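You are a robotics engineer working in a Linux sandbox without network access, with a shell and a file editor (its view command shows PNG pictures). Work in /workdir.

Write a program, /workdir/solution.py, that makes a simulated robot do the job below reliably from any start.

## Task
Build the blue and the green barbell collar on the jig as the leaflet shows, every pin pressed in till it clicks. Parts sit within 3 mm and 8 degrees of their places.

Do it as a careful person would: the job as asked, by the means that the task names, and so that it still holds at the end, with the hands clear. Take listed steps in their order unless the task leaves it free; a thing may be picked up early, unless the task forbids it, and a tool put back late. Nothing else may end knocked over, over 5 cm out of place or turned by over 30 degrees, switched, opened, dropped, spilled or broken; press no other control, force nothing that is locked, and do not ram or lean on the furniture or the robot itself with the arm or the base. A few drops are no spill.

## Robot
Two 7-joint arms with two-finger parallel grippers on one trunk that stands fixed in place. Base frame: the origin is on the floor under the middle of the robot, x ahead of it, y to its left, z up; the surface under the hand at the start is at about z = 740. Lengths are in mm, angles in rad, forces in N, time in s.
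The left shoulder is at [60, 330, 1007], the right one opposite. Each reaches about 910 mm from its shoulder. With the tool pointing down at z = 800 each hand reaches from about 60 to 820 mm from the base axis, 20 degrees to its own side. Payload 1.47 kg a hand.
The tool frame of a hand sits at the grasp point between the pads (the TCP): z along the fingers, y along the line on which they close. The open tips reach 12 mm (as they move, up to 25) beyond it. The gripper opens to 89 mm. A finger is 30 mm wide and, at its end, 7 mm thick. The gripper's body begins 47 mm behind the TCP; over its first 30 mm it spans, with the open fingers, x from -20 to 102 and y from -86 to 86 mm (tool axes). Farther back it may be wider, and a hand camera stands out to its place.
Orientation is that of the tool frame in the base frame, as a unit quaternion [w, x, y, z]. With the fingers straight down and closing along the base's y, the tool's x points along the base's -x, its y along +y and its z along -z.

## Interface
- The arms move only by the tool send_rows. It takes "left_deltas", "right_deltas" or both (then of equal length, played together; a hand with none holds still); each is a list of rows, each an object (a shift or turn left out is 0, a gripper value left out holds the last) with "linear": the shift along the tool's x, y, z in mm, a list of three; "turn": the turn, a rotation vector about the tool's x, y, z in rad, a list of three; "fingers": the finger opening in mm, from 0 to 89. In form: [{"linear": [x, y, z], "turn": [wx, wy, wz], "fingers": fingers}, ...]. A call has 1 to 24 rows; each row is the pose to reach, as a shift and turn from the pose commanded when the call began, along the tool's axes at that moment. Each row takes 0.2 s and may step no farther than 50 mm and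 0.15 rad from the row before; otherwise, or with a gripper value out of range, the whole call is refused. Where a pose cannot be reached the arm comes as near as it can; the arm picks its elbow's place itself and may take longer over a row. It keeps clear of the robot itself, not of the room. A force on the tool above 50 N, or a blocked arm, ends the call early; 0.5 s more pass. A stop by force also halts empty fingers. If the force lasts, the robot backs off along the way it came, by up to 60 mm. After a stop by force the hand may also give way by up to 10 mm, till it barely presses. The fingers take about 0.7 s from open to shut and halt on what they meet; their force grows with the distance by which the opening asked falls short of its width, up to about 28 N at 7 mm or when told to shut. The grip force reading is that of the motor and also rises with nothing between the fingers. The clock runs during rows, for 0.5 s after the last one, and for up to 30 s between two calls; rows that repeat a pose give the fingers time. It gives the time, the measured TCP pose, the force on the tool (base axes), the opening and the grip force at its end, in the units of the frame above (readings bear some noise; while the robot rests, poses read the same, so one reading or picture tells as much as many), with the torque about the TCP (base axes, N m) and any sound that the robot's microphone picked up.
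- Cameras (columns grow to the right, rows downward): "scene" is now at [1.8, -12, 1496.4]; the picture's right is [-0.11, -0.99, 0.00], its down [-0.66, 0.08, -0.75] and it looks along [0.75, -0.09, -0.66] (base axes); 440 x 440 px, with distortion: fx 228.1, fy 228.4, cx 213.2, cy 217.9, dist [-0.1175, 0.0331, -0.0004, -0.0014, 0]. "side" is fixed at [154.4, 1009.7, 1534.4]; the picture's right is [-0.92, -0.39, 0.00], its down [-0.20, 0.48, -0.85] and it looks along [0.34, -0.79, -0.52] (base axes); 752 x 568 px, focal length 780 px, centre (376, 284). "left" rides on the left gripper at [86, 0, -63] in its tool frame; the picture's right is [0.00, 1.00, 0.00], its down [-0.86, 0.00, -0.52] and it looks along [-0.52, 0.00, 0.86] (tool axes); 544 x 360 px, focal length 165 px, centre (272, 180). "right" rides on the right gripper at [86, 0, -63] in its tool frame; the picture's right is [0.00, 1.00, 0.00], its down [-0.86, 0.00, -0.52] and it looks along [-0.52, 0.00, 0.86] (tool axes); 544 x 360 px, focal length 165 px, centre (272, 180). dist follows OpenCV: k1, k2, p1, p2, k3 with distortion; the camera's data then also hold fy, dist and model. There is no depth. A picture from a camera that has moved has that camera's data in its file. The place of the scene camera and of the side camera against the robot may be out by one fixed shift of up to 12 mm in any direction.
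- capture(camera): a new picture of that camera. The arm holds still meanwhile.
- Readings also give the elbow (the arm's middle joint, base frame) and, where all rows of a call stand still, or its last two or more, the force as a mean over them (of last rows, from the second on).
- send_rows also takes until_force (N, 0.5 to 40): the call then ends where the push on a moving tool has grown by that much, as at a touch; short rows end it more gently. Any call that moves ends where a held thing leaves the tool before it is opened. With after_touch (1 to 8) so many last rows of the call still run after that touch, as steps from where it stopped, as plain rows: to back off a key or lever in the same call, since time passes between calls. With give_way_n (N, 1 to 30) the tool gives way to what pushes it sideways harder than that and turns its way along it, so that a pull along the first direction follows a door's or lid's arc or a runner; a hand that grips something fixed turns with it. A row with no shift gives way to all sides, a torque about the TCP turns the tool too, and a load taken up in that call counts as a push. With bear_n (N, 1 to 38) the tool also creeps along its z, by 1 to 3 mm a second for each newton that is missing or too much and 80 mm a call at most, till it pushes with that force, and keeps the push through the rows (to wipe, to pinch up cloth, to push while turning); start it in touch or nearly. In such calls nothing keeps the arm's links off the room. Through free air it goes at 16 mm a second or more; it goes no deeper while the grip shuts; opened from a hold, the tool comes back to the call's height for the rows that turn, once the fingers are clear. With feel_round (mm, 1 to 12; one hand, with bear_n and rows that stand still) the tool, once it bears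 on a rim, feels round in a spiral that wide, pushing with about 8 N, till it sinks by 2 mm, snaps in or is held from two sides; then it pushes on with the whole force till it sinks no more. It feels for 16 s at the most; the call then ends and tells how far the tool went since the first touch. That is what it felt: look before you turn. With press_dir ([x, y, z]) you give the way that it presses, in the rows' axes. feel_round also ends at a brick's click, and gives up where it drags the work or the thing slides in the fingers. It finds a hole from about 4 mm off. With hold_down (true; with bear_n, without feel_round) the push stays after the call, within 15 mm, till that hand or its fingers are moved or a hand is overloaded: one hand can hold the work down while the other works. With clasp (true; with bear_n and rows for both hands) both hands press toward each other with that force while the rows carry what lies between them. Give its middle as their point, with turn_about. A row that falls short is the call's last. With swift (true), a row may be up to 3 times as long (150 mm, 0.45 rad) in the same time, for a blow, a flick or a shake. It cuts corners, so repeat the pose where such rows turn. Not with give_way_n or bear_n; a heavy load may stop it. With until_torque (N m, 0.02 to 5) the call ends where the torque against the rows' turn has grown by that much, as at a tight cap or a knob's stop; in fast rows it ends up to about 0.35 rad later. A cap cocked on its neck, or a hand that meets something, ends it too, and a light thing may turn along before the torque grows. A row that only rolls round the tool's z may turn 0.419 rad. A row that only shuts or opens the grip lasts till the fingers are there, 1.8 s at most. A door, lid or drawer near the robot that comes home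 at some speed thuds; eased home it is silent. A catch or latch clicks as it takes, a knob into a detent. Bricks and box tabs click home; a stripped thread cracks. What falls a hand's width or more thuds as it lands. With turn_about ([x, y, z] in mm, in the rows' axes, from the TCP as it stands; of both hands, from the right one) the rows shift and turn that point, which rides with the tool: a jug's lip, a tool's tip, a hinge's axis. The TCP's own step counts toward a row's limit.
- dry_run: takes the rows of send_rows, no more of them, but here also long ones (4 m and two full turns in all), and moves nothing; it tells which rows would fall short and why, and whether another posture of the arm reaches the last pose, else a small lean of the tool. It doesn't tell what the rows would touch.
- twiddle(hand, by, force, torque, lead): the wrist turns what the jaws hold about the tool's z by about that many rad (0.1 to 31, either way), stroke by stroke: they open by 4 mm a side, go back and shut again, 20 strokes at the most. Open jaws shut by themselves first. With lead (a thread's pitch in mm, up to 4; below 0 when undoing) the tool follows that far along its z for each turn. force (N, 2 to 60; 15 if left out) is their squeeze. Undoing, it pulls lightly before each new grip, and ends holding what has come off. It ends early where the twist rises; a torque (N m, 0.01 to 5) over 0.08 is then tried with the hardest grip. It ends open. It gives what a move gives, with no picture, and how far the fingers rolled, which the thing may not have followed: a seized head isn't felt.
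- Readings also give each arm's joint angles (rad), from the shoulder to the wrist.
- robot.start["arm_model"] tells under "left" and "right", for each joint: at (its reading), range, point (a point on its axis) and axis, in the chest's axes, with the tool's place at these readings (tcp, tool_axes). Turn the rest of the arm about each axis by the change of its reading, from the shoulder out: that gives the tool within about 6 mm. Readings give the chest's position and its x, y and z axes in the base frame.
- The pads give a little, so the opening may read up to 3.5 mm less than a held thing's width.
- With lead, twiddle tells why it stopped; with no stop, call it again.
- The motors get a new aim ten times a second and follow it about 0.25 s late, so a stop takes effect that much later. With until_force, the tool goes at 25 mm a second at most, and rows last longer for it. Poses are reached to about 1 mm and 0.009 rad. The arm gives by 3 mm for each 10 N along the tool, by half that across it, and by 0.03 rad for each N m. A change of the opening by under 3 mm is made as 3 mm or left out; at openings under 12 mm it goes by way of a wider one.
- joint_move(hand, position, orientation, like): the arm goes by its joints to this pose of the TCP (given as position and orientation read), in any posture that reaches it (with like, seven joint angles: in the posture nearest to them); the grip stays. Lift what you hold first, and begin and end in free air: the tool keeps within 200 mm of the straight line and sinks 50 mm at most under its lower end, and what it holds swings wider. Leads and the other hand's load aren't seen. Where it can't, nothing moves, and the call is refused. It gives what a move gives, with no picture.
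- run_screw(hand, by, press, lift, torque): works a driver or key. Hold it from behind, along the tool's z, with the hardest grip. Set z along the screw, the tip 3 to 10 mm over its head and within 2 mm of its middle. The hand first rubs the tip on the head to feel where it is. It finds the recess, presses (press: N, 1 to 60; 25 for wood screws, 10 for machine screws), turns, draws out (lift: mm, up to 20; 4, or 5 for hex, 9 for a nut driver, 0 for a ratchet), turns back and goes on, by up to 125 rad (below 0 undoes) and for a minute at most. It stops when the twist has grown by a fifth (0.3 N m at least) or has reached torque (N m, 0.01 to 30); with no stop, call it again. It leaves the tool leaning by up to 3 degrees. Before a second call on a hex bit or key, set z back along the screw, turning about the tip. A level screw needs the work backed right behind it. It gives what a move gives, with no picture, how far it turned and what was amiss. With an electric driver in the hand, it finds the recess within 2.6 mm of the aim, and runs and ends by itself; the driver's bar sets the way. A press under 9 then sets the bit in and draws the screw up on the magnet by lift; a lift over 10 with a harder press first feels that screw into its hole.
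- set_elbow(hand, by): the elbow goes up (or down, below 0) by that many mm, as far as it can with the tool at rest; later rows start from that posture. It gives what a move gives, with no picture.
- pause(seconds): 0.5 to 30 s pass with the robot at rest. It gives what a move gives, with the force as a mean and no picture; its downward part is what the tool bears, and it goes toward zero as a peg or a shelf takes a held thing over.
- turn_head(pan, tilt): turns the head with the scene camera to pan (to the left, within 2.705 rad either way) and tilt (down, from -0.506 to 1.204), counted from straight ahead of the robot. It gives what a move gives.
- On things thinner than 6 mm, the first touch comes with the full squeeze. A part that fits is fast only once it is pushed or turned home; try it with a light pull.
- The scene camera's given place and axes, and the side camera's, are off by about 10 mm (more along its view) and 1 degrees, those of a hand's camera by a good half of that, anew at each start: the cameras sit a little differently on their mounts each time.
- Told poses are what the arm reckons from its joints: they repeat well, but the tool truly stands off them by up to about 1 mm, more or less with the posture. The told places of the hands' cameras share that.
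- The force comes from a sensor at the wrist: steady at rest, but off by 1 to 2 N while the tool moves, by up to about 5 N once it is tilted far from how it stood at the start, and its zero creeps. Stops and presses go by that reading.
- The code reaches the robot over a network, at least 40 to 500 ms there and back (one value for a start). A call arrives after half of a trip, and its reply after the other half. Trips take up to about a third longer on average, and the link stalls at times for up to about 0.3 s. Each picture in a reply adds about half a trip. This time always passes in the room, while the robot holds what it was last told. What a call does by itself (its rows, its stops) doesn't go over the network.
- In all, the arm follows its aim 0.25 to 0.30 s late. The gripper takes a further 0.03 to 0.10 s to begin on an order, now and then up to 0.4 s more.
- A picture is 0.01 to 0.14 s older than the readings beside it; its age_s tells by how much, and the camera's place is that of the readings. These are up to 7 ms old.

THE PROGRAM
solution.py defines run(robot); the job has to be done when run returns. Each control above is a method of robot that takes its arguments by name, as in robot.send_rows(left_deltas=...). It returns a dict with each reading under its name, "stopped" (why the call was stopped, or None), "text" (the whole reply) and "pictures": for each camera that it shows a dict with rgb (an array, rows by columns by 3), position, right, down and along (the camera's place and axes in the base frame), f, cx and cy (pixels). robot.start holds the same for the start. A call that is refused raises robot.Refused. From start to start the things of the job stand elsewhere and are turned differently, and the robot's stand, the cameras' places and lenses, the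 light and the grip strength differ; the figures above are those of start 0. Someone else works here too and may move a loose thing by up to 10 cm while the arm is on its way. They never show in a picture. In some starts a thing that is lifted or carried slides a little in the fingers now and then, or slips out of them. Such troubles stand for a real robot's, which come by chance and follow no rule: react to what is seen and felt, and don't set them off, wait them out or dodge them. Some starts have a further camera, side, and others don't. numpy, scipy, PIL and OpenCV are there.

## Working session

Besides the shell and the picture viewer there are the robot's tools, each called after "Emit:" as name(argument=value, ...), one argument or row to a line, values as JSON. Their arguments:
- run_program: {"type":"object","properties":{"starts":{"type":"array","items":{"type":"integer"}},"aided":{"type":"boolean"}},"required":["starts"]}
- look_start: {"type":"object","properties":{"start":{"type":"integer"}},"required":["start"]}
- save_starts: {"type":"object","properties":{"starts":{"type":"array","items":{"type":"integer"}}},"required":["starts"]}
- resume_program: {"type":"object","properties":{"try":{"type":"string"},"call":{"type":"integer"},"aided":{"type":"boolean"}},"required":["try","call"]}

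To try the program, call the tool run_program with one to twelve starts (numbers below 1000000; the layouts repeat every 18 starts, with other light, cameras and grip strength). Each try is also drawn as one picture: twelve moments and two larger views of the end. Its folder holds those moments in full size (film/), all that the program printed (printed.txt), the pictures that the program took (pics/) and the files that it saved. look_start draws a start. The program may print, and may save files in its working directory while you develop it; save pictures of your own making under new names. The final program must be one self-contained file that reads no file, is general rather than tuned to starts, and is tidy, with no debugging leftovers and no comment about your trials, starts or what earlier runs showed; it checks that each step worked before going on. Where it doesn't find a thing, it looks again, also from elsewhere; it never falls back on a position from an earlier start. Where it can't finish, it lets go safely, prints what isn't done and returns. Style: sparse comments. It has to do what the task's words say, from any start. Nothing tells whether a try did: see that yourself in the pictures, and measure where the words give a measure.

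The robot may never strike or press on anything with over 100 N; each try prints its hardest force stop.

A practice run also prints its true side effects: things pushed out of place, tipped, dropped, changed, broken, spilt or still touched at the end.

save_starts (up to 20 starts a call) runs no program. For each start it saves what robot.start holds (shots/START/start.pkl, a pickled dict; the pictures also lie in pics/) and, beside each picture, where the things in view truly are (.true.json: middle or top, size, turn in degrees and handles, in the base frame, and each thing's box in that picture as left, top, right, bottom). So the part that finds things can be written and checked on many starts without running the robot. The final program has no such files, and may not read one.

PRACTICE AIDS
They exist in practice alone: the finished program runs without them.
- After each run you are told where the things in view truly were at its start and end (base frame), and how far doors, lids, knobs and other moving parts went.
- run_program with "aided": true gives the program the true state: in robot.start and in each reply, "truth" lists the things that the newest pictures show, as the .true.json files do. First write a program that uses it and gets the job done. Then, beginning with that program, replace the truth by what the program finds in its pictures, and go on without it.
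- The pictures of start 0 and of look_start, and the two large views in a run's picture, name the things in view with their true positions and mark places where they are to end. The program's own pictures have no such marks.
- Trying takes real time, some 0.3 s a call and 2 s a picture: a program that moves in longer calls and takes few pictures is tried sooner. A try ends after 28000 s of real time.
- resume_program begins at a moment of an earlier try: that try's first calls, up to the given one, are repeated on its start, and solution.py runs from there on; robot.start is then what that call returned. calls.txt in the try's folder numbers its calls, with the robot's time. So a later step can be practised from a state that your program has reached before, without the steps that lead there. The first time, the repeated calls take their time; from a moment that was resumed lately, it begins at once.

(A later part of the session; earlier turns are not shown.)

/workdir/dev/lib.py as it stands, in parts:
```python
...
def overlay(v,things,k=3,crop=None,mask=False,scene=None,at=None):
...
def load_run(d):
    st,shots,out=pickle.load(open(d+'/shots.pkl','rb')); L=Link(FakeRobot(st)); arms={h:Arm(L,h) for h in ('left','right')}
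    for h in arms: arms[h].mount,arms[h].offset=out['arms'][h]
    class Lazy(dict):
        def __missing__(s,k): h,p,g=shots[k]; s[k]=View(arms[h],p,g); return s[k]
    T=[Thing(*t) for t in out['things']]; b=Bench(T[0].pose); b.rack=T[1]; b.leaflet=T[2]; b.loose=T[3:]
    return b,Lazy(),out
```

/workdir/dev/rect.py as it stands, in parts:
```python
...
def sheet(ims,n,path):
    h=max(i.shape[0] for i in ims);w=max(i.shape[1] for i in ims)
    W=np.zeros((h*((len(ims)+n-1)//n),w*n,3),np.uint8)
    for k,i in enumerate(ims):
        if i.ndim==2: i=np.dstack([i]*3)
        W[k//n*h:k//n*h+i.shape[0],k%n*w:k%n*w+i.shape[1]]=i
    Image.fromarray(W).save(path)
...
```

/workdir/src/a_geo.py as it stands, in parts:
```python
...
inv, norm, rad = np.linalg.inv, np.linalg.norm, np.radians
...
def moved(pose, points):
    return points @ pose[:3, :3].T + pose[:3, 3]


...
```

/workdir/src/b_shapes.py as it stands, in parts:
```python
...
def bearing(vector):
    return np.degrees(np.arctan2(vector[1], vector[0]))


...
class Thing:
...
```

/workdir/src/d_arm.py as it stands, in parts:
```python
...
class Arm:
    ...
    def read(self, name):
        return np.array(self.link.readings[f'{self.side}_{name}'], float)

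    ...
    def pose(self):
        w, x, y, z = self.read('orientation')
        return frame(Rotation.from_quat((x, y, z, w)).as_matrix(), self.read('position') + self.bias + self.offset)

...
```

```bash
cd /workdir; cat src/i_job.py
```

```text
# ---------------------------------------------------------------- building

# Where a pin's or a pad's tip is tried in turn, from the aim: along the fingers' faces and across them.
PROBES = {'pin': sorted(lattice(np.arange(-3, 4) * 2.3, (0, 2, -2)), key=lambda offset: norm(offset * (1, 1.5)))[:17],
          'pad': sorted(lattice((0, 1.8, -1.8, 3.6, -3.6), (0, 1, -1)), key=lambda offset: norm(offset * (1, 1.5)))[:11]}


class Builder(Scout):
    """Takes the parts to their places."""

    def __init__(self, robot):
        super().__init__(robot)
        self.tasks, self.failures, self.planner, self.misses = [], [], None, 0

    def relocate(self, view, thing):
        """Fits a loose thing to the view from above it."""
        bench = self.bench
        if thing.colour in KINDS:
            share, count = fit_pose(thing, [view], bench.things, (5, 4, 3, 2, 2), (3, 3, 1e-3, 1e-5, 1e-5, .1))
            there = share > .7 or share > .45 and bench.agreement(thing, [view]) > .5
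        else:
            before = thing.middle
            share, count = fit_pose(thing, [view], bench.things, (4, 3, 2, 2), (1.5, 1.5, 1e-3, 1e-5, 1e-5, .04))
            LOG('   support', support(thing, [view], bench.things), thing.middle - before)
            there = support(thing, [view], bench.things)[0] > .22
        LOG('relocate', thing.kind, share, count, thing.middle, SHOW(view, [thing], 'pick'))
        if not there:
            bench.loose.remove(thing)
            bench.hints += [thing.middle] * (thing.kind == 'pin')
        bench.refresh(view)
        if thing not in bench.loose:
            raise Setback(f'the {thing.kind} is no longer where it was')

    @staticmethod
    def descend(arm, tool, to_ground):
        """Feels its way down to the pose, or to just above the ground that is expected there."""
        arm.settle(shift(25 * Z) @ tool, .8)
        arm.feel(-17 * Z, 4)
        if (arm.pose - tool)[2, 3] > 11:
            raise Setback('the fingers met something on the way down')
        arm.settle(shift(8 * Z) @ tool, .4)
        arm.feel(-(12 if to_ground else 8) * Z, 3, 2.5)
        LOG('   descend', (arm.pose - tool)[:3, 3])
        if (arm.pose - tool)[2, 3] > 2:
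            raise Setback('the fingers met something on the way down')
        if to_ground:
            arm.move(shift(.6 * Z) @ arm.pose)

    def pick(self, plan, thing):
        arm, grip, bench = plan.arm, plan.grip, self.bench
        self.travel(arm, shift((25 if thing.kind == 'pin' else 45) * Z) @ thing.pose @ grip.tool, plan.opening, rest=2)
        self.relocate(arm.look(), thing)
        tool = thing.pose @ grip.tool
        self.failures.append((arm, tool))
        if bench.relief(*[other for other in bench.loose if other.kind == 'pin']).room(tool, plan.opening) < 0:
            raise Setback('the fingers have no room')
        bench.loose.remove(thing)
        bench.hints += [thing.middle] * (thing.kind == 'pin')
        self.descend(arm, tool, thing.kind == 'pin')
        arm.width = arm.grip(0)
        LOG('grip', thing.kind, 'gap', arm.width, 'width', grip.width, 'miss', (arm.pose - tool)[:3, 3], arm.read('force'))
        if not -4 < arm.width - grip.width < 2.5:
            arm.grip(plan.opening)
            raise Setback(f'the fingers did not get the {thing.kind}')
        bench.hints = [hint for hint in bench.hints if norm(hint - thing.middle) > 1]
        self.failures.pop()
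        arm.load, arm.held = thing, inv(frame(tool[:3, :3], arm.pose[:3, 3])) @ thing.pose
        arm.held[1, 3] = inv(grip.tool)[1, 3]
        arm.move(shift(20 * Z) @ arm.pose, stride=12)

    def sweep(self, sweep, pin):
        arm, bench = sweep.arm, self.bench
        self.failures.append((arm, sweep.tool))
        self.travel(arm, shift(25 * Z) @ sweep.tool, 0, sink=25)
        self.descend(arm, sweep.tool, True)
        arm.move(shift(.5 * Z) @ arm.pose)
        left = arm.feel(sweep.way, 7)
        LOG('swept', norm(sweep.way), left, SHOW(arm.look(), [pin], 'swept'))
        self.last = moved(arm.pose, fingertip(0) * Z) + 20 * unit(sweep.way)
        bench.loose.remove(pin)
        bench.hints.insert(0, self.last)
        arm.move(shift(35 * Z - 6 * unit(sweep.way)) @ arm.pose)

    def inspect(self, arm, task):
        """Sees where the hand is over the jig, how the thing sits in the fingers and how its base stands."""
        if not arm.holds:
            raise Setback(f'the {arm.load.kind} has slipped')
        thing, view, fits = arm.load, arm.look(), []
        thing.pose = view.tool @ arm.held
        anchored = self.bench.anchor(view, [thing])
        arm.trust(view)
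        if task.base:
            r = fit_pose(task.base.thing, [view], self.bench.things + [thing], (3, 2, 2), (.7, .7, .5, .005, .005, .015))
            LOG('   base', r, task.base.thing.middle - moved(task.base.goals[0], task.base.thing.solid.middle), np.degrees(turn_of(task.base.thing.pose @ inv(task.base.goals[0]))))
        if thing.colour in KINDS:
            spread, good, slides = (2, .7, 1.5, .02, .05, .04), .75, lattice((0, 4, -4), [0], (0, 4), [0], (0, .15, -.15), [0])
        else:
            spread, good, slides = (1, .5, 1, .01, .02, .01), .55, np.outer((0, 3, -3, 6, -6), np.r_[arm.held[:3, 2], 0 * Z])
        for slide in slides:
            guess = about(18 * Z, slide) @ arm.held

            def put(motion):
                thing.pose = view.tool @ about(18 * Z, motion) @ guess
            share, count = adjust(put, spread, [(view, thing)], self.bench.things, (5, 4, 3, 2, 2))
            fits.append((share - .05 * bool(fits), inv(view.tool) @ thing.pose))
            if fits[0][0] > good:
                break
        share, held = max(fits, key=lambda fit: fit[0])
        change, arm.held = held @ inv(arm.held), held
        thing.pose = view.tool @ held
        LOG('inspect', thing.kind, 'anchor %.2f %d' % anchored, view.slip, 'held %.2f %d' % (share, count), len(fits), moved(change, 18 * Z) - 18 * Z, np.degrees(turn_of(change)), SHOW(view, [thing, self.bench.jig] + self.bench.fitted, 'held'))

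    @staticmethod
    def release(arm):
        thing, arm.load = arm.load, None
        thing.pose = arm.pose @ arm.held
        arm.grip(arm.width + 9)
        arm.feel(20 * Z, 8)
        arm.move(shift(35 * Z) @ arm.pose, rest=2)
        return thing

    def put_down(self, arm, pose):
        self.travel(arm, shift(12 * Z) @ pose @ inv(arm.held), sink=12)
        self.last = arm.pose[:3, 3]
        short = arm.feel(-16 * Z, 3, 2.5)
        LOG('put down', short - 4)
        thing = self.release(arm)
        thing.pose = pose
        if thing.kind == 'pin':
            self.bench.hints.insert(0, thing.middle)
        else:
            self.bench.loose.append(thing)

    @staticmethod
    def lower(arm, goal, force):
        """Brings the held thing down to the pose, feeling its way. Returns by how much it stays above."""
        arm.feel((goal @ inv(arm.held) - arm.pose)[:3, 3], force, 3.5)
        return (arm.pose @ arm.held - goal)[2, 3]

    def seat(self, arm, task, goal):
        """Sets a jaw or a lever on its pegs or its lug."""
        hover = shift(task.aside + task.hover * Z) @ goal
        self.travel(arm, hover @ inv(arm.held), rest=2, sink=task.hover)
        self.inspect(arm, task)
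        arm.settle(hover @ inv(arm.held))
        if self.lower(arm, shift(task.aside + 9 * Z) @ goal, 4) > 2:
            raise Setback('it met something on the way down')
        arm.settle(shift(9 * Z) @ goal @ inv(arm.held))
        above = self.lower(arm, shift(-3 * Z) @ goal, 5) - 3
        LOG('seat', above, (inv(goal) @ arm.pose @ arm.held)[:3, 3], arm.read('force'))
        if above > 2.5:
            raise Setback('it does not go down into its place')
        thing = self.release(arm)
        view = arm.look()
        self.bench.anchor(view, [thing])
        thing.pose = goal
        share, count = fit_pose(thing, [view], self.bench.things, (4, 3, 2, 2), (2, 2, 1, .02, .02, .05))
        off = norm(moved(thing.pose, thing.solid.hull) - moved(goal, thing.solid.hull), axis=1).max()
        LOG('placed', share, count, off, thing.middle - moved(goal, thing.solid.middle), np.degrees(turn_of(inv(goal) @ thing.pose)), SHOW(view, [thing], 'placed'))
        self.last = thing.middle
        if share < .55:
            raise Setback('it is not where it was put')
        if off > 3.5:
            self.bench.loose.append(thing)
            raise Setback('it does not sit right')
        self.bench.fitted.append(thing)
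        task.thing, task.done = thing, True

    def probe(self, arm, task, goal):
        """Tries the aim and then the places around it till the held pin or pad goes in."""
        across = unit(arm.pose[:3, 1] * (1, 1, 0))
        along, entry, height = np.cross(across, Z), task.hover - 6, task.hover
        for offset in PROBES[task.kind]:
            aim = shift(task.aside + offset @ np.array([along, across])) @ goal
            arm.settle(shift(height * Z) @ aim @ inv(arm.held))
            proud = task.proud + self.lower(arm, shift(task.proud * Z) @ aim, 5)
            LOG('probe', offset, proud, (inv(goal) @ arm.pose @ arm.held)[:3, 3], arm.read('force'))
            if not arm.holds:
                raise Setback(f'the {task.kind} has slipped')
            if proud < entry - 6.5 and (proud > task.proud + 1 or norm(offset) < 2.5):
                return
            height = max(proud, entry) + 2.5
            arm.move(shift((height - proud) * Z) @ arm.pose, stride=8)
        raise Setback('it does not find its way in')

    def start(self, arm, task, goal):
        """Starts a pin in its hole or a pad in its dovetail."""
        self.travel(arm, shift(task.aside + task.hover * Z) @ goal @ inv(arm.held), rest=2, sink=task.hover - task.proud)
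        self.inspect(arm, task)
        self.probe(arm, task, task.true_to_base(goal))
        task.thing = self.release(arm)
        self.bench.fitted.append(task.thing)

    def fingertips_to(self, points, yaws, left_out, high):
        """Brings the shut fingertips of the handier arm that high over the first of the points. Returns arm and pose."""
        relief, options = self.bench.relief(left_out), []
        for arm, yaw in itertools.product(self.arms, yaws):
            poses = [flat(*point + fingertip(0) * Z, rad(yaw)) @ DOWN for point in points]
            if all(relief.above(moved(pose, BODY)) > 6 for pose in poses):
                here, there = arm.stances(poses[:1])
                options.append((effort(arm, poses[0]) + arm.waits + abs(there[5] - here[5]) / 5, arm, poses[0]))
        for cost, arm, pose in sorted(options, key=lambda option: option[0])[:8]:
            if cost < np.inf and self.can_reach(arm, [shift(high * Z) @ pose], [arm.gap, 0], high):
                self.travel(arm, shift(high * Z) @ pose, 0)
                arm.settle(shift(high * Z) @ pose, .6)
                return arm, pose
        raise Setback('no arm reaches there')

    def press(self, task):
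        """Pushes the started pin or pad home with the shut fingertips."""
        thing, goal = task.thing, task.true_to_base(task.goals[0])
        top, high = moved(goal, np.array([0, thing.kind == 'pad', thing.solid.high[2]])), thing.pose[2, 3] - goal[2, 3] + 8
        yaws = range(0, 360, 15) if thing.kind == 'pin' else bearing(goal[:3, 0]) + np.array([0, 180])
        arm, pose = self.fingertips_to([top], yaws, thing, high)
        clicks = self.link.clicks
        arm.feel(-(high + 6) * Z, 3)
        proud = (arm.pose - pose)[2, 3]
        LOG('touch', (arm.pose - pose)[:3, 3])
        there = proud > -4
        if there and (thing.kind == 'pin' or proud > 0):
            proud -= arm.press(proud + 3, 40 if thing.kind == 'pin' or proud > 1.5 else 12)
        arm.move(shift(30 * Z) @ arm.pose)
        thing.pose = shift(max(proud, 0) * Z) @ goal
        LOG('pressed', proud, self.link.clicks - clicks)
        if not there or thing.kind == 'pad' and not self.pad_shows(arm, task):
            self.bench.fitted.remove(thing)
            self.last, task.thing = top, None
            raise Setback(f'the {thing.kind} is not where it was put')
        task.done = self.link.clicks > clicks or thing.kind == 'pad' and proud < 1.5
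        if not task.done:
            raise Setback('it does not go home')

    def pad_shows(self, arm, task):
        """Whether the pad covers the jaw's inside, as seen from across the collar."""
        target = moved(task.goals[0], np.array([0, -48, TOP]))
        yaw = arm.sign * (np.degrees(stance_of(arm.pose)[5]) - bearing(target - arm.shoulder))
        views = self.look_at(arm, target, 110, yaw, 0)
        if not views:
            raise Setback('the pad cannot be seen')
        self.bench.anchor(views[0], [])
        wall = views[0].sample(task.thing, self.bench.things, task.base.colour)
        LOG('pad shows', wall.mean(), len(wall), SHOW(views[0], [task.thing], 'pad'))
        return wall.sum() < .7 * len(wall)

    def survey_collar(self, tasks):
        """Fits a collar's jaws and lever to two views of it. Returns how far each stands from its place."""
        bench, centre = self.bench, tasks[0].goals[0][:3, 3] + 30 * Z
        arm = self.nearest_arm(centre)
        views = [view for yaw in (60, 160) for view in self.look_at(arm, centre, 135, yaw, 0)]
        for view in views:
            bench.anchor(view, [])
        offs = []
        for task in tasks:
            thing = task.thing
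            share, _ = fit_pose(thing, views, bench.things, (6, 4, 3, 2, 2), (2, 2, 1, .01, .01, .1))
            off = norm(moved(thing.pose, thing.solid.hull) - moved(task.goals[0], thing.solid.hull), axis=1).max()
            offs.append(off if share > .5 else np.inf)
            LOG('collar', task.name, share, off, thing.middle - moved(task.goals[0], thing.solid.middle), np.degrees(turn_of(inv(task.goals[0]) @ thing.pose)))
        LOG(SHOW(views[0], [task.thing for task in tasks] + bench.fitted, 'collar'))
        return offs

    def close_lever(self, task):
        """Swings a pinned lever back onto its post by its handle."""
        out = np.r_[unit(HANDLE[3] - HANDLE[2]), 0]
        spot = np.r_[HANDLE[2], 7] + 6 * out + 11.5 * np.cross(Z, out)
        start, end = moved(task.thing.pose, spot + 5 * np.cross(Z, out)), moved(task.goals[0], spot)
        yaws = bearing(task.goals[0][:3, :3] @ out) + np.array([0, 180])
        arm, pose = self.fingertips_to([start, end], yaws, task.thing, 22)
        if arm.feel(-22 * Z, 3) > 4:
            raise Setback('the fingers met something beside the lever')
        way = (end - arm.pose[:3, 3]) * (1, 1, 0)
        left = arm.feel(way, 2, 1.5)
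        LOG('close lever', way, left)
        arm.move(shift(-3 * unit(way)) @ arm.pose)
        arm.move(shift(45 * Z) @ arm.pose)

    def finish(self):
        """Checks both collars; a lever that has swung out on its pin is closed."""
        for tasks in (self.tasks[0:8:2], self.tasks[1:8:2]):
            for _ in range(4):
                offs = self.survey_collar(tasks)
                if not 2.5 < offs[-1] < np.inf:
                    break
                try:
                    self.close_lever(tasks[-1])
                except Setback:
                    self.recover()

    def recover(self):
        """Notes a thing that has slipped from the fingers, and gets the hands clear."""
        for arm in self.arms:
            if arm.load and not arm.holds:
                LOG('LOST', arm.load.kind, arm.pose[:3, 3], arm.gap, SHOW(arm.look(), [arm.load], 'lost'))
                self.last, arm.load = arm.pose[:3, 3], None
            if arm.pose[2, 3] < self.bench.table + 110:
                with contextlib.suppress(Setback):
                    arm.feel(35 * Z, 15)

    def choose(self, planner):
        """The best plan that the arm can follow, or a sweep if that serves a pin better."""
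        task, thing = planner.task, planner.thing
        for _ in range(12):
            plan = planner.plan()
            if thing.kind == 'pin' and (plan is None or plan.cost > 9):
                sweep = plan_sweep(self.bench, self.arms, thing, self.failures)
                if sweep and (plan is None or sweep.cost < plan.cost):
                    return sweep
            if plan is None:
                break
            arm, tools = plan.arm, [thing.pose @ plan.grip.tool, shift(task.proud * plan.final * Z) @ plan.goal @ plan.grip.tool]
            above = [shift(40 * Z) @ tool for tool in tools]
            if not self.can_reach(arm, above[:1], [arm.gap], 40):
                self.failures.append((arm, tools[0]))
            elif not self.can_reach(arm, above, [arm.gap], 40):
                self.failures.append((arm, plan.goal @ plan.grip.tool))
            else:
                return plan
        raise Deadlock('no grip reaches its part')

    def fetch(self, task):
        """Finds the task's part and takes it up, or else pushes it to where it can be taken."""
        thing = self.find(task)
        self.last, self.misses = thing.middle, 0
        self.planner = Planner(self.bench, self.arms, task, thing, self.failures)
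        plan = self.choose(self.planner)
        if isinstance(plan, Sweep):
            LOG('SWEEP', plan.arm.side, plan.cost, plan.way)
            self.sweep(plan, thing)
        else:
            LOG('PLAN', task.name, plan.arm.side, plan.cost, plan.final, 'opening', plan.opening, 'lean', np.degrees(np.arccos(-(thing.pose @ plan.grip.tool)[2, 2])), np.degrees(np.arccos(-(plan.goal @ plan.grip.tool)[2, 2])))
            self.pick(plan, thing)

    def deliver(self, arm, task):
        """Takes the held part to its goal, or else to a place where it can be gripped anew."""
        plan = self.planner.deliver(arm, self.misses)
        if plan is None:
            raise Deadlock('there is no place for its part')
        LOG('deliver', plan.cost, plan.final)
        try:
            if not plan.final:
                self.put_down(arm, plan.goal)
            elif task.base:
                self.start(arm, task, plan.goal)
            else:
                self.seat(arm, task, plan.goal)
        except OutOfReach:
            self.failures.append((arm, plan.goal @ plan.grip.tool))
        except Setback:
            self.misses += 1
            raise

    def carry_out(self, task):
        self.last, self.failures = None, []
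        for _ in range(30):
            carrier = [arm for arm in self.arms if arm.load]
            try:
                if task.thing:
                    self.press(task)
                elif carrier:
                    self.deliver(carrier[0], task)
                else:
                    self.fetch(task)
            except Setback as setback:
                LOG('SETBACK', setback)
                self.recover()
            if task.done:
                return
        raise Deadlock('it went wrong too often')

    def build(self):
        self.prepare()
        self.tasks = list_tasks(self.bench.jig)
        for task in self.tasks:
            if task is self.tasks[8]:
                self.search(task, 1)
            self.carry_out(task)
        self.finish()

    def withdraw(self):
        """Sets down whatever is still held, and takes both hands clear."""
        for arm in self.arms if self.bench else []:
            with contextlib.suppress(Setback):
                plan = arm.holds and self.planner.deliver(arm, np.inf)
                if plan:
                    self.put_down(arm, plan.goal)
            with contextlib.suppress(Setback):
                if arm.holds:
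                    arm.feel((self.bench.table - arm.pose[2, 3]) * Z, 3)
                    self.release(arm)
            with contextlib.suppress(Setback):
                self.park(arm)


def run(robot):
    builder = Builder(robot)
    try:
        builder.build()
    except (Setback, Deadlock) as trouble:
        LOG(traceback.format_exc())
        left = ', '.join(task.name for task in builder.tasks if not task.done) or 'the check of both collars'
        print(f'Stopped: {trouble}. Not done: {left if builder.tasks else "everything"}.')
    builder.withdraw()
```

```bash
cd /workdir; cat dev/log.py dev/lg.sh dev/res.sh dev/resume.py dev/show.py dev/lib.py dev/pinplans.py dev/pinset.py | head -220; ls runs/019_start0; grep -c . runs/019_start*/log.txt
```

```text
import pickle, time, traceback
np.set_printoptions(suppress=True, linewidth=200, precision=1)
_log = open('log.txt', 'w'); _t0 = time.time(); _shots = []; _links = []; _shows = []; _builders = []
def LOG(*a):
    __import__('builtins').print('%4.0f #%d' % (_links[-1].readings['clock'] if _links else 0, _links[-1].count if _links else 0), *[round(float(x), 2) if isinstance(x, (float, np.floating)) else x for x in a], file=_log, flush=True)
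def SHOW(view, things, tag):
    _shows.append((view.number, view.slip.copy(), [(t.kind, t.colour, t.pose.copy()) for t in things], tag)); return 'S%d' % (len(_shows) - 1)
_li, _lc = Link.__init__, Link.call
def _init(self, robot): _li(self, robot); _links.append(self); self.count = 0
def _call(self, control, **k):
    self.count += 1; r = _lc(self, control, **k)
    extra = [l for l in r['text'].splitlines() if not l.startswith(('left_', 'right_', 'clock', 'chest', 'head pan')) and 'as was asked' not in l and 'joints allow' not in l and l.strip()]
    if extra: LOG('   >', ' | '.join(extra)[:300])
    return r
Link.__init__, Link.call = _init, _call
_ar = Arm.reaches
def _reaches(self, chain): self.link.count += 1; return _ar(self, chain)
Arm.reaches = _reaches
_vi = View.__init__
def _view(self, arm, picture, gap):
    _vi(self, arm, picture, gap); self.number = len(_shots); _shots.append((arm.side, picture, gap))
    if self.number > 1: arm.link.count += 1
View.__init__ = _view
_bi = Builder.__init__
def _binit(self, robot): _bi(self, robot); _builders.append(self)
Builder.__init__ = _binit
_run = run
def run(robot):
    try: _run(robot)
    except Exception as e:
        LOG(traceback.format_exc()); print('FAILED', repr(e)[:100])
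    b = _builders[-1]; LOG('END real', time.time() - _t0)
    out = {'arms': {a.side: (a.mount, a.offset) for a in b.arms}, 'things': [(t.kind, t.colour, t.pose) for t in b.bench.things], 'shows': _shows}
    pickle.dump((_starts[0] if _starts else robot.start, _shots, out), open('shots.pkl', 'wb'))
def _plain(t): return t and (t.kind, t.colour, t.pose.copy())
def _state(b):
    n = b.bench; r = {k: v for k, v in b.link.readings.items() if k != 'pictures'}; s = {k: v for k, v in _starts[0].items() if k != 'pictures'}
    return dict(start=s, readings=r, count=b.link.count, arms=[(a.mount, a.offset, a.bias, a.skews) for a in b.arms], jig=n.jig.pose, rack=n.rack.pose, leaflet=_plain(n.leaflet),
                loose=[_plain(t) for t in n.loose if not t.rough], hints=[t.middle for t in n.loose if t.rough] + n.hints, tasks=[(_plain(t.thing), t.done) for t in b.tasks])
_starts = []; print = lambda *a: (LOG('PRINT', *a), __import__('builtins').print(str(a[0])[:90])); _co = Builder.carry_out; _states = {}
def _carry(self, task):
    if not _starts: _starts.append(self.link.robot.start)
    k = self.tasks.index(task); _states[k] = pickle.dumps(_state(self)); pickle.dump(_states, open('states.pkl', 'wb')); LOG('TASK', k, task.name)
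    return _co(self, task)
Builder.carry_out = _carry
#!/bin/bash
# lg.sh RUN [from-time] [to-time] : the log without the routine lines
awk -v a=${2:-0} -v b=${3:-99999} '{ if ($1+0>=a && $1+0<=b && $2 ~ /^#/) print }' /workdir/runs/$1*/log.txt | grep -v "${X:-  push\|mount\|patch.*(\|   support\|   descend}" | sed 's/np.float64//g; s/  */ /g; s/\[ /[/g; s/ \]/]/g; s/array//g' | cut -c1-${W:-170}
#!/bin/bash
# res.sh RUN k : build a program that resumes at task k of that run; prints the call
cd /workdir; d=$(ls -d /workdir/runs/$1* | head -1); echo "$d $2" > dev/resume.txt; python dev/build.py dev/log.py dev/resume.py $3; basename $d; grep "TASK $2 " $d/log.txt | head -1
_path, _k = open('/workdir/dev/resume.txt').read().split(); _k = int(_k)
_st = pickle.loads(pickle.load(open(_path + '/states.pkl', 'rb'))[_k])
class _Robot:
    def __init__(s, robot): s.robot, s.start = robot, _st['start']
    def __getattr__(s, name): return getattr(s.robot, name)
def _prepare(self):
    _starts.append(_st['start']); self.link.readings, self.link.count = _st['readings'], _st['count']; _shots.extend([None, None])
    for a, v in zip(self.arms, _st['arms']): a.mount, a.offset, a.bias, a.skews = v
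    b = self.bench = Bench(_st['jig']); b.rack.pose = _st['rack']; b.leaflet = _st['leaflet'] and Thing(*_st['leaflet']); b.loose = [Thing(*t) for t in _st['loose']]; b.hints = _st['hints']
_lt = list_tasks
def list_tasks(jig):
    tasks = _lt(jig)
    for t, (thing, done) in zip(tasks, _st['tasks']):
        t.thing, t.done = thing and Thing(*thing), done
        if thing: _builders[-1].bench.fitted.append(t.thing)
    return tasks
_se = Builder.search
def _search(self, task, round_):
    if not (self.link.count == _st['count'] and _k >= 8 and task is self.tasks[8]): _se(self, task, round_)
_co2 = Builder.carry_out
def _carry2(self, task):
    if not task.done: _co2(self, task)
Builder.prepare, Builder.search, Builder.carry_out = _prepare, _search, _carry2
_run2 = run
def run(robot): _run2(_Robot(robot))
# python dev/show.py RUNDIR sel [crop] ; sel = comma list of S numbers, ranges a-b or tags
exec(open('/workdir/dev/lib.py').read())
d=glob.glob('/workdir/runs/'+sys.argv[1]+'*')[0]; b,V,out=load_run(d); S=out['shows']; crop=int(sys.argv[3]) if len(sys.argv)>3 else 400; zoom=float(sys.argv[4]) if len(sys.argv)>4 else 2; ks=[]
for w in sys.argv[2].split(','):
    ks+=[k for k,s in enumerate(S) if s[3]==w] if w.isalpha() else list(range(int(w.split('-')[0]),int(w.split('-')[-1])+1))
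ims=[]
for k in ks:
    n,slip,T,tag=S[k]; v=V[n]; v.slip=slip; T=[Thing(*t) for t in T]
    im=overlay(v,T if not os.environ.get('BARE') else [],zoom,crop or None,at=T[0].middle).copy(); cv2.putText(im,'S%d %s %s'%(k,tag,T[0].kind),(3,14),0,.5,(255,0,255),1); ims.append(im)
sheet(ims,max(1,min(len(ims),1600//ims[0].shape[1])),'/workdir/v/a.png')
# offline access to the program's parts
import sys,pickle,glob,time,os
sys.path.insert(0,'/workdir/dev')
from rect import sheet,en
for _f in sorted(glob.glob('/workdir/src/[a-z]_*.py')): exec(compile(open(_f).read(),_f,'exec'))
np.set_printoptions(suppress=True,linewidth=200,precision=2)
class FakeRobot:
    def __init__(s,start): s.start=start
def start_of(n): return pickle.load(open(f'/workdir/shots/{n}/start.pkl','rb'))
def truth_of(n):
    import json
    out={}
    for f in glob.glob(f'/workdir/shots/{n}/pics/*.true.json'):
        for t in json.load(open(f))['things']: out[(t['name'],tuple(t['centre']))]=t
    return list(out.values())
def overlay(v,things,k=3,crop=None,mask=False,scene=None,at=None):
    im=cv2.resize(en(v.image),None,fx=k,fy=k,interpolation=cv2.INTER_CUBIC); al=[]
    if mask:
        for c in cv2.findContours(cv2.resize(v.gripper_mask(),None,fx=k,fy=k,interpolation=cv2.INTER_NEAREST),cv2.RETR_LIST,cv2.CHAIN_APPROX_NONE)[0]: cv2.polylines(im,[c],True,(0,255,255),1)
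    for t in things:
        P,uv,n=v.trace(t,things if scene is None else scene,2)
        if len(P)==0: continue
        d,w=v.find_steps(uv,n,2)
        for p,dd,ww in zip(uv,d,w):
            a=(p+.5)*k-.5; al.append(a)
            cv2.circle(im,tuple(np.round(a*8).astype(int)),7,(255,255,0) if ww>0 and abs(dd)<.7 else (255,0,0),-1,cv2.LINE_AA,3)
    if crop:
        c=(np.mean(al,0) if at is None and al else v.project(np.array(at if at is not None else things[0].middle,float))*k).astype(int); x=int(np.clip(c[0]-crop//2,0,im.shape[1]-crop)); y=int(np.clip(c[1]-crop//2,0,im.shape[0]-crop)); im=im[y:y+crop,x:x+crop]
    return im
def load_cal(n):
    d,m,J,R=pickle.load(open('/workdir/dev/cal.pkl','rb'))[n]
    st,shots=pickle.load(open(d+'/shots.pkl','rb')); L=Link(FakeRobot(st)); arms={h:Arm(L,h) for h in ('left','right')}
    for h in arms: arms[h].mount=m[h]
    V=[]
    for tag,h,pic,gap in shots: v=View(arms[h],pic,gap); v.tag=tag; V.append(v)
    jig=Thing('jig','',J); rack=Thing('rack','wood',R)
    for h in arms:
        W=[v for v in V if v.arm.side==h]
        def put(x):
            for v in W: v.slip=x.copy()
        adjust(put,[2,2,2],[(v,t) for v in W if v.tag=='cal' for t in (jig,rack)],[jig,rack],(4,2))
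    V0=[View(arms[h],st['pictures'][h],89) for h in arms]
    return st,arms,V,V0,jig,rack
def plane(v,T,x0,x1,y0,y1,s):
    g=lattice(np.arange(y1,y0,-1/s),np.arange(x0,x1,1/s),[0])[:,[1,0,2]]; n=len(np.arange(y1,y0,-1/s))
    return en(cv2.remap(v.image,np.float32(v.project(moved(T,g))).reshape(n,-1,2),None,cv2.INTER_CUBIC))

def LOG(*a): print(*[round(float(x),2) if isinstance(x,(float,np.floating)) else x for x in a])
OFF={'hinge jaw':(0,25.5),'catch jaw':(-23.7,-12.7),'lever jaw':(23.7,-12.7),'lever':(-18,-36),'pin':(0,0)}
def bench_of(n):
    if n in (0,):
        st,shots,out=pickle.load(open(f'/workdir/runs/008_start{n}/shots.pkl','rb')); L=Link(FakeRobot(st)); arms={h:Arm(L,h) for h in ('left','right')}
        V=[View(arms[h],p,g) for h,p,g in shots]
        for h in arms:
            arms[h].mount=out[h]['mount']; arms[h].offset=(out['left']['jig']-out[h]['jig'])[:3,3]
        b=Bench(out['left']['jig']); b.rack.pose=out['left']['rack']; return b,V
    st,arms,V,V0,jig,rack=load_cal(n); b=Bench(jig.pose); b.rack.pose=rack.pose
    return b,V0+V

def full_bench(n):
    b,V=bench_of(n); lp,ps=pickle.load(open('/workdir/dev/parts.pkl','rb'))[n]
    b.leaflet=Thing('leaflet','',lp); b.loose=[Thing(*p) for p in ps]+[Thing('pad','black',b.rack.pose@shift(((k-2.5)*PITCH,-.6,0))) for k in range(6)]
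    return b,V
def load_run(d):
    st,shots,out=pickle.load(open(d+'/shots.pkl','rb')); L=Link(FakeRobot(st)); arms={h:Arm(L,h) for h in ('left','right')}
    for h in arms: arms[h].mount,arms[h].offset=out['arms'][h]
    class Lazy(dict):
        def __missing__(s,k): h,p,g=shots[k]; s[k]=View(arms[h],p,g); return s[k]
    T=[Thing(*t) for t in out['things']]; b=Bench(T[0].pose); b.rack=T[1]; b.leaflet=T[2]; b.loose=T[3:]
    return b,Lazy(),out
exec(open('/workdir/dev/plans.py').read().split("if __name__")[0])
rng=np.random.default_rng(0)
def built(n,npins=3):
    b,arms=truth_bench(n); b.jig.pose=shift((740+PLATE-b.jig.pose[2,3])*Z)@b.jig.pose; b.rack.pose[2,3]=740; b.leaflet.pose[2,3]=740
    T=list_tasks(b.jig); b.loose=[t for t in b.loose if t.kind=='pad']
    for t in b.loose: t.pose[2,3]=740
    for task in T[:8+npins]: b.fitted.append(Thing(task.kind,task.colour,task.goals[0]))
    return b,arms,T[8+npins]
for n in range(18):
    b,arms,task=built(n); out=[]; t0=time.time()
    for t in truth_of(n):
        if t['name']!='hinge pin': continue
        for flip in (0,):
            pose=flat(0,0,740,rad(t['yaw']))@RESTS['pin'][0]; c=np.array(t['centre'],float)
            pose=shift((c-moved(pose,-12*Z))*(1,1,0))@pose
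            pin=Thing('pin','steel',pose); b.loose.append(pin); P=Planner(b,arms,task,pin,[]); p=P.plan(); sw=plan_sweep(b,arms,pin,[]); b.loose.remove(pin)
            q=moved(inv(b.jig.pose),pin.middle)
            out.append('(%d,%d,%d) %s %s'%(q[0],q[1],t['yaw'],p and '%s%.1f'%(p.arm.side[0].upper() if p.final else p.arm.side[0],p.cost),sw and 'sw%s%d:%.0f'%(sw.arm.side[0],norm(sw.way),sw.cost)))
    print(n,int(b.jig.pose[0,3]),' | '.join(out),'t%.0f'%(time.time()-t0))
exec(open('/workdir/dev/lib.py').read())
import re,io
SHOW=lambda *a:''
def cases(pats=('013','014','017','018')):
  for d in sorted(d for p in pats for d in glob.glob('/workdir/runs/'+p+'*')):
    if not os.path.exists(d+'/shots.pkl'): continue
    b,V,out=load_run(d); S=out['shows']; b.loose=[t for t in b.loose if t.kind!='pin']; last=-1
    for l in open(d+'/log.txt'):
        m=re.search(r' pin \[(.*?)\] (\[.*\]) (\[.*\]) S(\d+)',l)
        if m:
            n=S[int(m[4])][0]
            if n!=last: yield d[-11:]+' S'+m[4],b,[V[n],V[n+1]],np.array(m[1].split(),float),Thing(*S[int(m[4])][2][0])
            last=n
def quiet(f,*a):
    with contextlib.redirect_stdout(io.StringIO()) as s: r=f(*a)
    return r,s.getvalue().replace('np.float64','')
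calls.txt
film
film.png
log.txt
pics
printed.txt
shots.pkl
solution.py
states.pkl
runs/019_start0/log.txt:304
runs/019_start1/log.txt:177
runs/019_start2/log.txt:116
runs/019_start3/log.txt:596
runs/019_start4/log.txt:91
runs/019_start5/log.txt:365
runs/019_start6/log.txt:768
runs/019_start7/log.txt:241
runs/019_start8/log.txt:95
runs/019_start9/log.txt:290
```

```bash
cd /workdir; for s in 0 1 2 3 4 5 6 7 8 9; do echo "== $s"; grep -E "SETBACK|LOST|SWEEP|swept|Deadlock" runs/019_start$s/log.txt | cut -c1-110 | awk '{c[$2" "$3" "$4" "$5" "$6" "$7]++; if (c[$2" "$3" "$4" "$5" "$6" "$7]<2) print}' | head -14; done
```

```text
== 0
 237 #174 SETBACK the fingers did not get the hinge jaw
 901 #678 SWEEP left 11.77 [-116.   -30.6    0. ]
 924 #694 swept 120.0 73.98 S35
1259 #957 SWEEP right 24.14 [ -8.4 -30.9   0. ]
1283 #972 swept 32.0 1.58 S55
1293 #982 SWEEP right 24.39 [ 0.1 32.   0. ]
1305 #987 SETBACK the right arm fell short
1307 #988 SWEEP right 29.94 [ -8.4 -30.9   0. ]
1328 #1004 swept 32.0 -0.77 S58
1338 #1014 SWEEP right 29.35 [ 8.4 30.9  0. ]
1360 #1028 swept 32.0 -0.07 S61
    raise Deadlock('no grip reaches its part')
<run_path>.Deadlock: no grip reaches its part
== 1
 797 #614 SETBACK no arm reaches there
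    raise Deadlock('it went wrong too often')
<run_path>.Deadlock: it went wrong too often
== 2
 272 #193 SETBACK it does not go down into its place
 290 #208 SETBACK it does not go down into its place
 549 #396 SETBACK stopped in row 3 (left hand): the held thing left the tool; the commanded pose is now the me
 549 #397 LOST lever [571.9 254.7 865.9] 0.0 S21
    raise Deadlock('no grip reaches its part')
<run_path>.Deadlock: no grip reaches its part
== 3
1024 #661 SWEEP left 11.03 [ -0.1 108.    0. ]
1050 #675 swept 108.0 -0.7 S37
1279 #828 SWEEP left 15.32 [  8.3 -30.9   0. ]
1312 #844 swept 32.0 -0.39 S51
1342 #864 SWEEP right 15.82 [  8.3 -30.9   0. ]
1372 #879 swept 32.0 -0.43 S56
1388 #889 SWEEP left 14.87 [  8.3 -30.9   0. ]
1424 #907 swept 32.0 0.04 S59
1449 #926 SWEEP right 15.89 [-0. 32.  0.]
1484 #945 swept 32.0 0.6 S64
1497 #955 SWEEP right 16.55 [  8.3 -30.9   0. ]
1524 #970 swept 32.0 0.02 S67
1556 #992 SWEEP right 15.84 [-0. 32.  0.]
1586 #1009 swept 32.0 0.5 S72
== 4
 485 #329 SETBACK stopped in row 22 (right hand): the held thing left the tool; the commanded pose is now the 
 485 #330 LOST lever jaw [ 528.7 -220.6  854.2] 0.0 S16
    raise Deadlock('no grip reaches its part')
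<run_path>.Deadlock: no grip reaches its part
== 5
 824 #549 SWEEP right 10.67 [  -0.4 -100.     0. ]
 849 #565 swept 100.0 -0.3 S30
== 6
 944 #719 SWEEP left 9.79 [-0. 56.  0.]
 971 #734 swept 56.0 -0.8 S41
1207 #917 SWEEP right 14.7 [ 88.9 -23.8   0. ]
1231 #932 swept 92.0 0.1 S57
1293 #977 SWEEP right 15.3 [56.  0.  0.]
1309 #988 SETBACK stopped in row 5 (right hand): the force on the tool passed its limit at 50 N (the readings 
1312 #989 SWEEP right 15.6 [56.  0.  0.]
1335 #1005 swept 56.0 0.2 S63
1362 #1027 SWEEP right 11.34 [  0. -60.   0.]
1383 #1043 swept 60.0 0.3 S68
1601 #1227 SETBACK it does not find its way in
== 7
 464 #316 SETBACK the lever jaw is no longer where it was
1149 #792 SWEEP right 12.4 [-55.6 -31.8   0. ]
1170 #804 swept 64.0 -0.57 S46
1204 #826 SWEEP left 26.48 [ -0.1 -32.    0. ]
1236 #844 swept 32.0 1.8 S50
    raise Deadlock('no grip reaches its part')
<run_path>.Deadlock: no grip reaches its part
== 8
 534 #315 SETBACK the lever jaw is no longer where it was
 593 #348 SETBACK stopped in row 12 (right hand): the held thing left the tool; the commanded pose is now the 
 593 #349 LOST lever jaw [ 543.8 -222.8  854.8] 0.0 S17
    raise Deadlock('no grip reaches its part')
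<run_path>.Deadlock: no grip reaches its part
== 9
 350 #256 SETBACK it met something on the way down
 674 #495 SWEEP right 11.2 [  -0.1 -120.     0. ]
 698 #511 swept 120.0 -0.3 S27
    raise Deadlock('no grip reaches its part')
<run_path>.Deadlock: no grip reaches its part
```

```bash
cd /workdir; X="  push\|mount\|patch.*(\|   support\|   descend\|   base\|probe\|inspect\|   dry" W=150 dev/lg.sh 019_start0 860 1500 | head -70; python - <<'E'
exec(open('/workdir/dev/lib.py').read())
for s in (0,1,3,6,7,9):
    b,V,out=load_run(f'runs/019_start{s}')
    print(s,b.jig.pose[:3,3],[ (moved(inv(b.jig.pose),t.middle).round(), round(bearing((inv(b.jig.pose)@t.pose)[:3,2]))) for t in b.loose if t.kind=='pin' and abs(t.pose[2,2])<.5])
E
```

```text
 866 #653 touch [0.1 0.1 18.2]
 884 #667 > heard: snap
 886 #669 pressed -2.32 1
 886 #669 TASK 10 pin of the blue lever jaw
 901 #678 pin [815.3 347.1 743.8] [(1.11), (0.84), (0.63)] [817. 343.9 745.4] S33
 901 #678 pin [815.3 347.1 743.8] [(0.29), (0.28), (-0.04)] [815.2 315.9 745.4] S34
 901 #678 SWEEP left 11.77 [-116. -30.6 0.]
 924 #694 swept 120.0 73.98 S35
 936 #704 pin [773. 339. 751.2] [(0.86), (0.93), (0.57)] [786.2 332. 745.4] S36
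 936 #704 pin [773. 339. 751.2] [(-0.13), (0.25), (0.25)] [792.9 318.1 745.4] S37
 936 #706 PLAN pin of the blue lever jaw left 8.14 False opening 27.8 lean 24.0 24.0
 945 #711 relocate pin 0.68 152 [785.6 332. 745.4] S38
 955 #719 grip pin gap 11.7 width 11.8 miss [-0.2 0.3 1.4] [-0.9 1.3 1.5]
 956 #720 deliver 7.53 False
 965 #725 put down -3.7
 983 #738 pin [656.7 337.2 745.4] [(1.33), (1.24), (0.86)] [660. 335.8 745.4] S39
 983 #738 pin [656.7 337.2 745.4] [(0.37), (0.36), (0.1)] [673. 305.3 745.4] S40
 983 #740 PLAN pin of the blue lever jaw left 1.98 True opening 27.8 lean 52.0 32.0
 991 #745 relocate pin 0.57 150 [659. 338. 745.4] S41
1000 #752 grip pin gap 12.1 width 11.8 miss [0. 0.6 -3.4] [-0.6 0.8 0.3]
1001 #753 deliver 0.0 True
1038 #783 touch [0.7 -0.1 19.6]
1052 #795 > heard: snap
1055 #797 pressed 2.64 1
1055 #797 TASK 11 pin of the green lever
1066 #806 pin [549.3 291.1 743.8] [(1.23), (1.14), (0.97)] [547.1 284.7 745.4] S43
1066 #806 pin [549.3 291.1 743.8] [(0.41), (0.41), (-0.06)] [530.2 287.4 745.4] S44
1066 #808 PLAN pin of the green lever left 1.1 True opening 27.8 lean 32.0 52.0
1073 #813 relocate pin 0.43 110 [546.3 283.7 745.4] S45
1073 #813 patch red [420.6 415.3 754.8] None
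1084 #822 grip pin gap 12.1 width 11.8 miss [0.1 -0.1 0.6] [-1.1 0.7 1.]
1085 #823 deliver 0.0 True
1119 #846 touch [0.4 0.4 19.5]
1136 #860 > heard: snap
1138 #862 pressed -0.58 1
1138 #862 TASK 12 pin of the green catch jaw
1156 #874 pin [461.3 249.1 743.8] [(1.26), (1.08), (0.73)] [462.9 248. 745.4] S47
1156 #874 pin [461.3 249.1 743.8] [(0.3), (0.32), (-0.19)] [475.2 254.1 745.4] S48
1163 #880 PLAN pin of the green catch jaw right 3.73 True opening 27.8 lean 52.0 32.0
1170 #884 relocate pin 0.69 150 [463. 247.7 745.4] S49
1181 #893 grip pin gap 12.1 width 11.8 miss [-0.4 -0.4 -1.1] [-0.1 -0.1 -0.2]
1182 #894 deliver 0.0 True
1206 #913 touch [0.2 -0.2 16.]
1220 #925 > heard: snap
1222 #927 pressed -0.96 1
1222 #927 TASK 13 pin of the green lever jaw
1237 #937 pin [547.3 -150.9 743.8] [(0.1), (0.59), (0.73)] [537.5 -146.5 745.4] S51
1250 #947 pin [801.3 -274.9 743.8] [(0.58), (0.59), (0.54)] [817.5 -263.6 745.4] S52
1259 #957 pin [747.3 -110.9 743.8] [(1.32), (1.43), (1.07)] [746.1 -102.4 745.4] S53
1259 #957 pin [747.3 -110.9 743.8] [(0.65), (0.64), (0.31)] [770.5 -119.2 745.4] S54
1259 #957 SWEEP right 24.14 [-8.4 -30.9 0.]
1283 #972 swept 32.0 1.58 S55
1293 #982 pin [754.5 -112.6 742.9] [(1.42), (1.26), (0.97)] [745.8 -109.5 745.4] S56
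1293 #982 pin [754.5 -112.6 742.9] [(0.66), (0.55), (0.44)] [770.3 -131.5 745.4] S57
1293 #982 SWEEP right 24.39 [0.1 32. 0.]
1303 #986 > right hand out of reach, approached as far as the arm can: row 1 (row 1: joint 3, 7 at its end (1 is at the shoulder); short by 11.0 mm an
1305 #987 > right hand out of reach, approached as far as the arm can: row 3 (row 3: joint 3, 7 at its end (1 is at the shoulder); short by 5.0 mm and
1305 #987 SETBACK the right arm fell short
1307 #988 SWEEP right 29.94 [-8.4 -30.9 0.]
1328 #1004 swept 32.0 -0.77 S58
1338 #1014 pin [755.9 -122.1 739.7] [(1.4), (1.06), (0.96)] [748.4 -108. 745.4] S59
1338 #1014 pin [755.9 -122.1 739.7] [(0.75), (0.63), (0.3)] [771.2 -125.5 745.4] S60
1338 #1014 SWEEP right 29.35 [8.4 30.9 0.]
1360 #1028 swept 32.0 -0.07 S61
1372 #1038 pin [771. -91.7 741.4] [(1.1), (1.01), (0.81)] [748.2 -88.2 745.4] S62
1372 #1038 pin [771. -91.7 741.4] [(0.3), (0.25), (0.25)] [792.5 -60.9 745.4] S63
1381 #1047 pin [748.2 -88.2 745.4] [(1.46), (1.44), (0.84)] [746.1 -88.6 745.4] S64
1381 #1047 pin [748.2 -88.2 745.4] [(0.49), (0.59), (0.18)] [783.4 -67.6 745.4] S65
1381 #1047 Traceback (most recent call last):
1381 #1047 PRINT Stopped: no grip reaches its part. Not done: pin of the green lever jaw, pad of the blue hinge jaw, pad of the blue catch jaw, pad of
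0 [675.29  -2.85 749.83] [(array([86., 71., -4.]), 9)]
1 [ 675.14 -103.21  749.91] []
3 [575.6   -3.38 749.91] []
6 [ 576.07 -102.57  749.44] []
7 [675.76  -4.87 750.14] [(array([-61.,  87.,  -4.]), -43)]
9 [675.36  -2.55 750.1 ] [(array([19., 71., -4.]), 9)]
```

View /workdir/runs/019_start0/film.png

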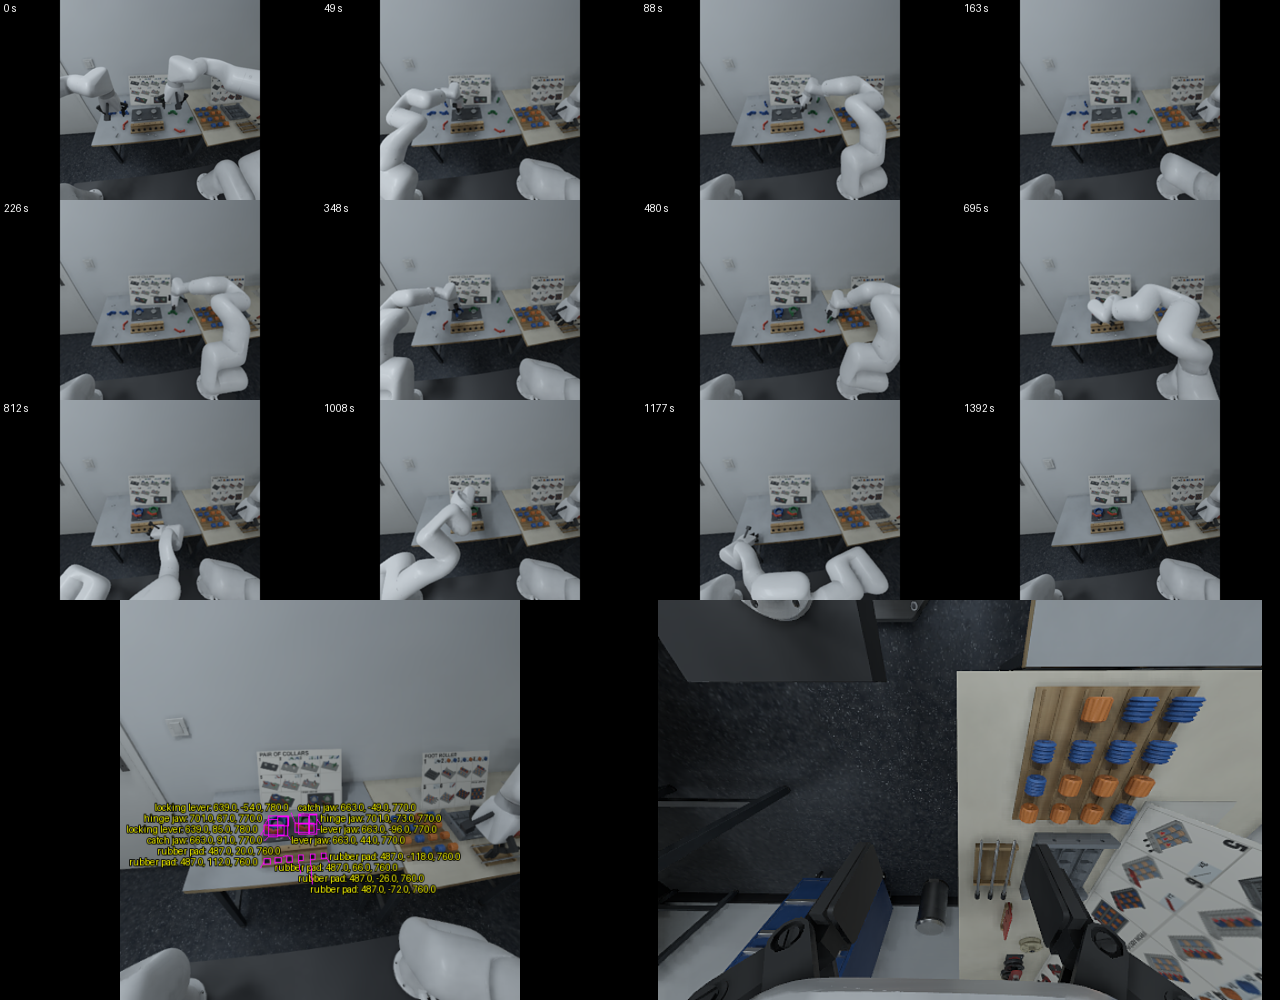

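```bash
cd /workdir; python - <<'E'
exec(open('/workdir/dev/lib.py').read())
ims=[]
for s,ks in ((0,(53,64)),(7,None),(9,None),(3,(50,)),(6,(62,))):
    b,V,out=load_run(f'runs/019_start{s}'); S=out['shows']
    pins=[k for k,x in enumerate(S) if x[3]=='pin']
    for k in (ks or pins[-2:-1]):
        n,slip,T,tag=S[k]; v=V[n]; im=overlay(v,[Thing(*T[0])],1.45).copy(); cv2.putText(im,f'{s} S{k}',(3,14),0,.5,(255,0,255),1); ims.append(im)
    print(s,(inv(b.jig.pose)@b.leaflet.pose)[:3,3], bearing((inv(b.jig.pose)@b.leaflet.pose)[:3,0]))
sheet(ims,2,'v/a.png')
E
cat dev/plans.py
```

```text
0 [ 50.23 115.96 -10.  ] -3.05236785438935
7 [ -2.18 122.36 -10.  ] 0.34200969010530335
9 [  0.04 123.08 -10.  ] 0.2960043515927552
3 [  0.03 122.37 -10.  ] -0.056733178722651996
6 [-99.61  84.01 -10.  ] 1.631489377109474
import time; t0=time.time()
exec(open('/workdir/dev/lib.py').read())
print('load',time.time()-t0,{k:len(g) for k,g in GRIPS.items()})
LF=[(50.7,112.8,-3),(-55.7,121.3,0),(0,122,0),(0,122,0),(0,122,0),(-73.6,69.8,-1.3),(-98.5,84.3,2),(0,122,0),(0,125,0),(0,122,0),(12,101,0),(0,122,0),(0,124,0),(0,122,0),(35,121,0),(-60,125,0),(57,125,0),(0,122,0)]
def truth_bench(n):
    st=start_of(n); L=Link(FakeRobot(st)); arms=[Arm(L,h) for h in ('left','right')]
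    T=truth_of(n); pads=np.array([t['centre'] for t in T if t['name']=='rubber pad']); J=flat(pads[:,0].mean()+188,pads[:,1].mean(),748.2,-np.pi/2)
    b=Bench(J); b.leaflet=Thing('leaflet','',J@flat(LF[n][0],LF[n][1],-PLATE,rad(LF[n][2]))@b.LEAN)
    b.loose=[Thing('pad','black',b.rack.pose@shift(((k-2.5)*PITCH,-.6,0))) for k in range(6)]
    for t in T:
        k=t['name'].replace('locking ','')
        if k in JAWS+('lever',): b.loose.append(Thing(k,'red' if k=='lever' else 'blue' if t['centre'][1]>J[1,3] else 'green',flat(*t['centre'][:2],740,rad(t.get('yaw',t.get('turn'))))@shift(-np.r_[OFF[k],0])))
    return b,arms
if __name__=='__main__':
  for n in range(18):
    b,arms=truth_bench(n); out=[]; t0=time.time()
    for task in list_tasks(b.jig):
        if task.kind=='pin': b.fitted.append(Thing('pin','steel',task.goals[0])); continue
        th=min((t for t in b.loose if t.kind==task.kind and t.colour==task.colour),key=lambda t:norm(t.middle-task.goals[0][:3,3])); s=''
        for k in range(3):
            P=Planner(b,arms,task,th,[]); p=P.plan()
            if not p: s+='NONE(%d,%d)'%(len(list(P.picks())),len(P.fittings)); break
            s+='%s%.0f'%(p.arm.side[0].upper() if p.final else p.arm.side[0],p.cost); th.pose=p.goal
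            if p.final: break
        th.pose=task.goals[0]; b.loose.remove(th); b.fitted.append(th); out.append(s)
    print(n,' '.join(out),'t%.0f'%(time.time()-t0))
```

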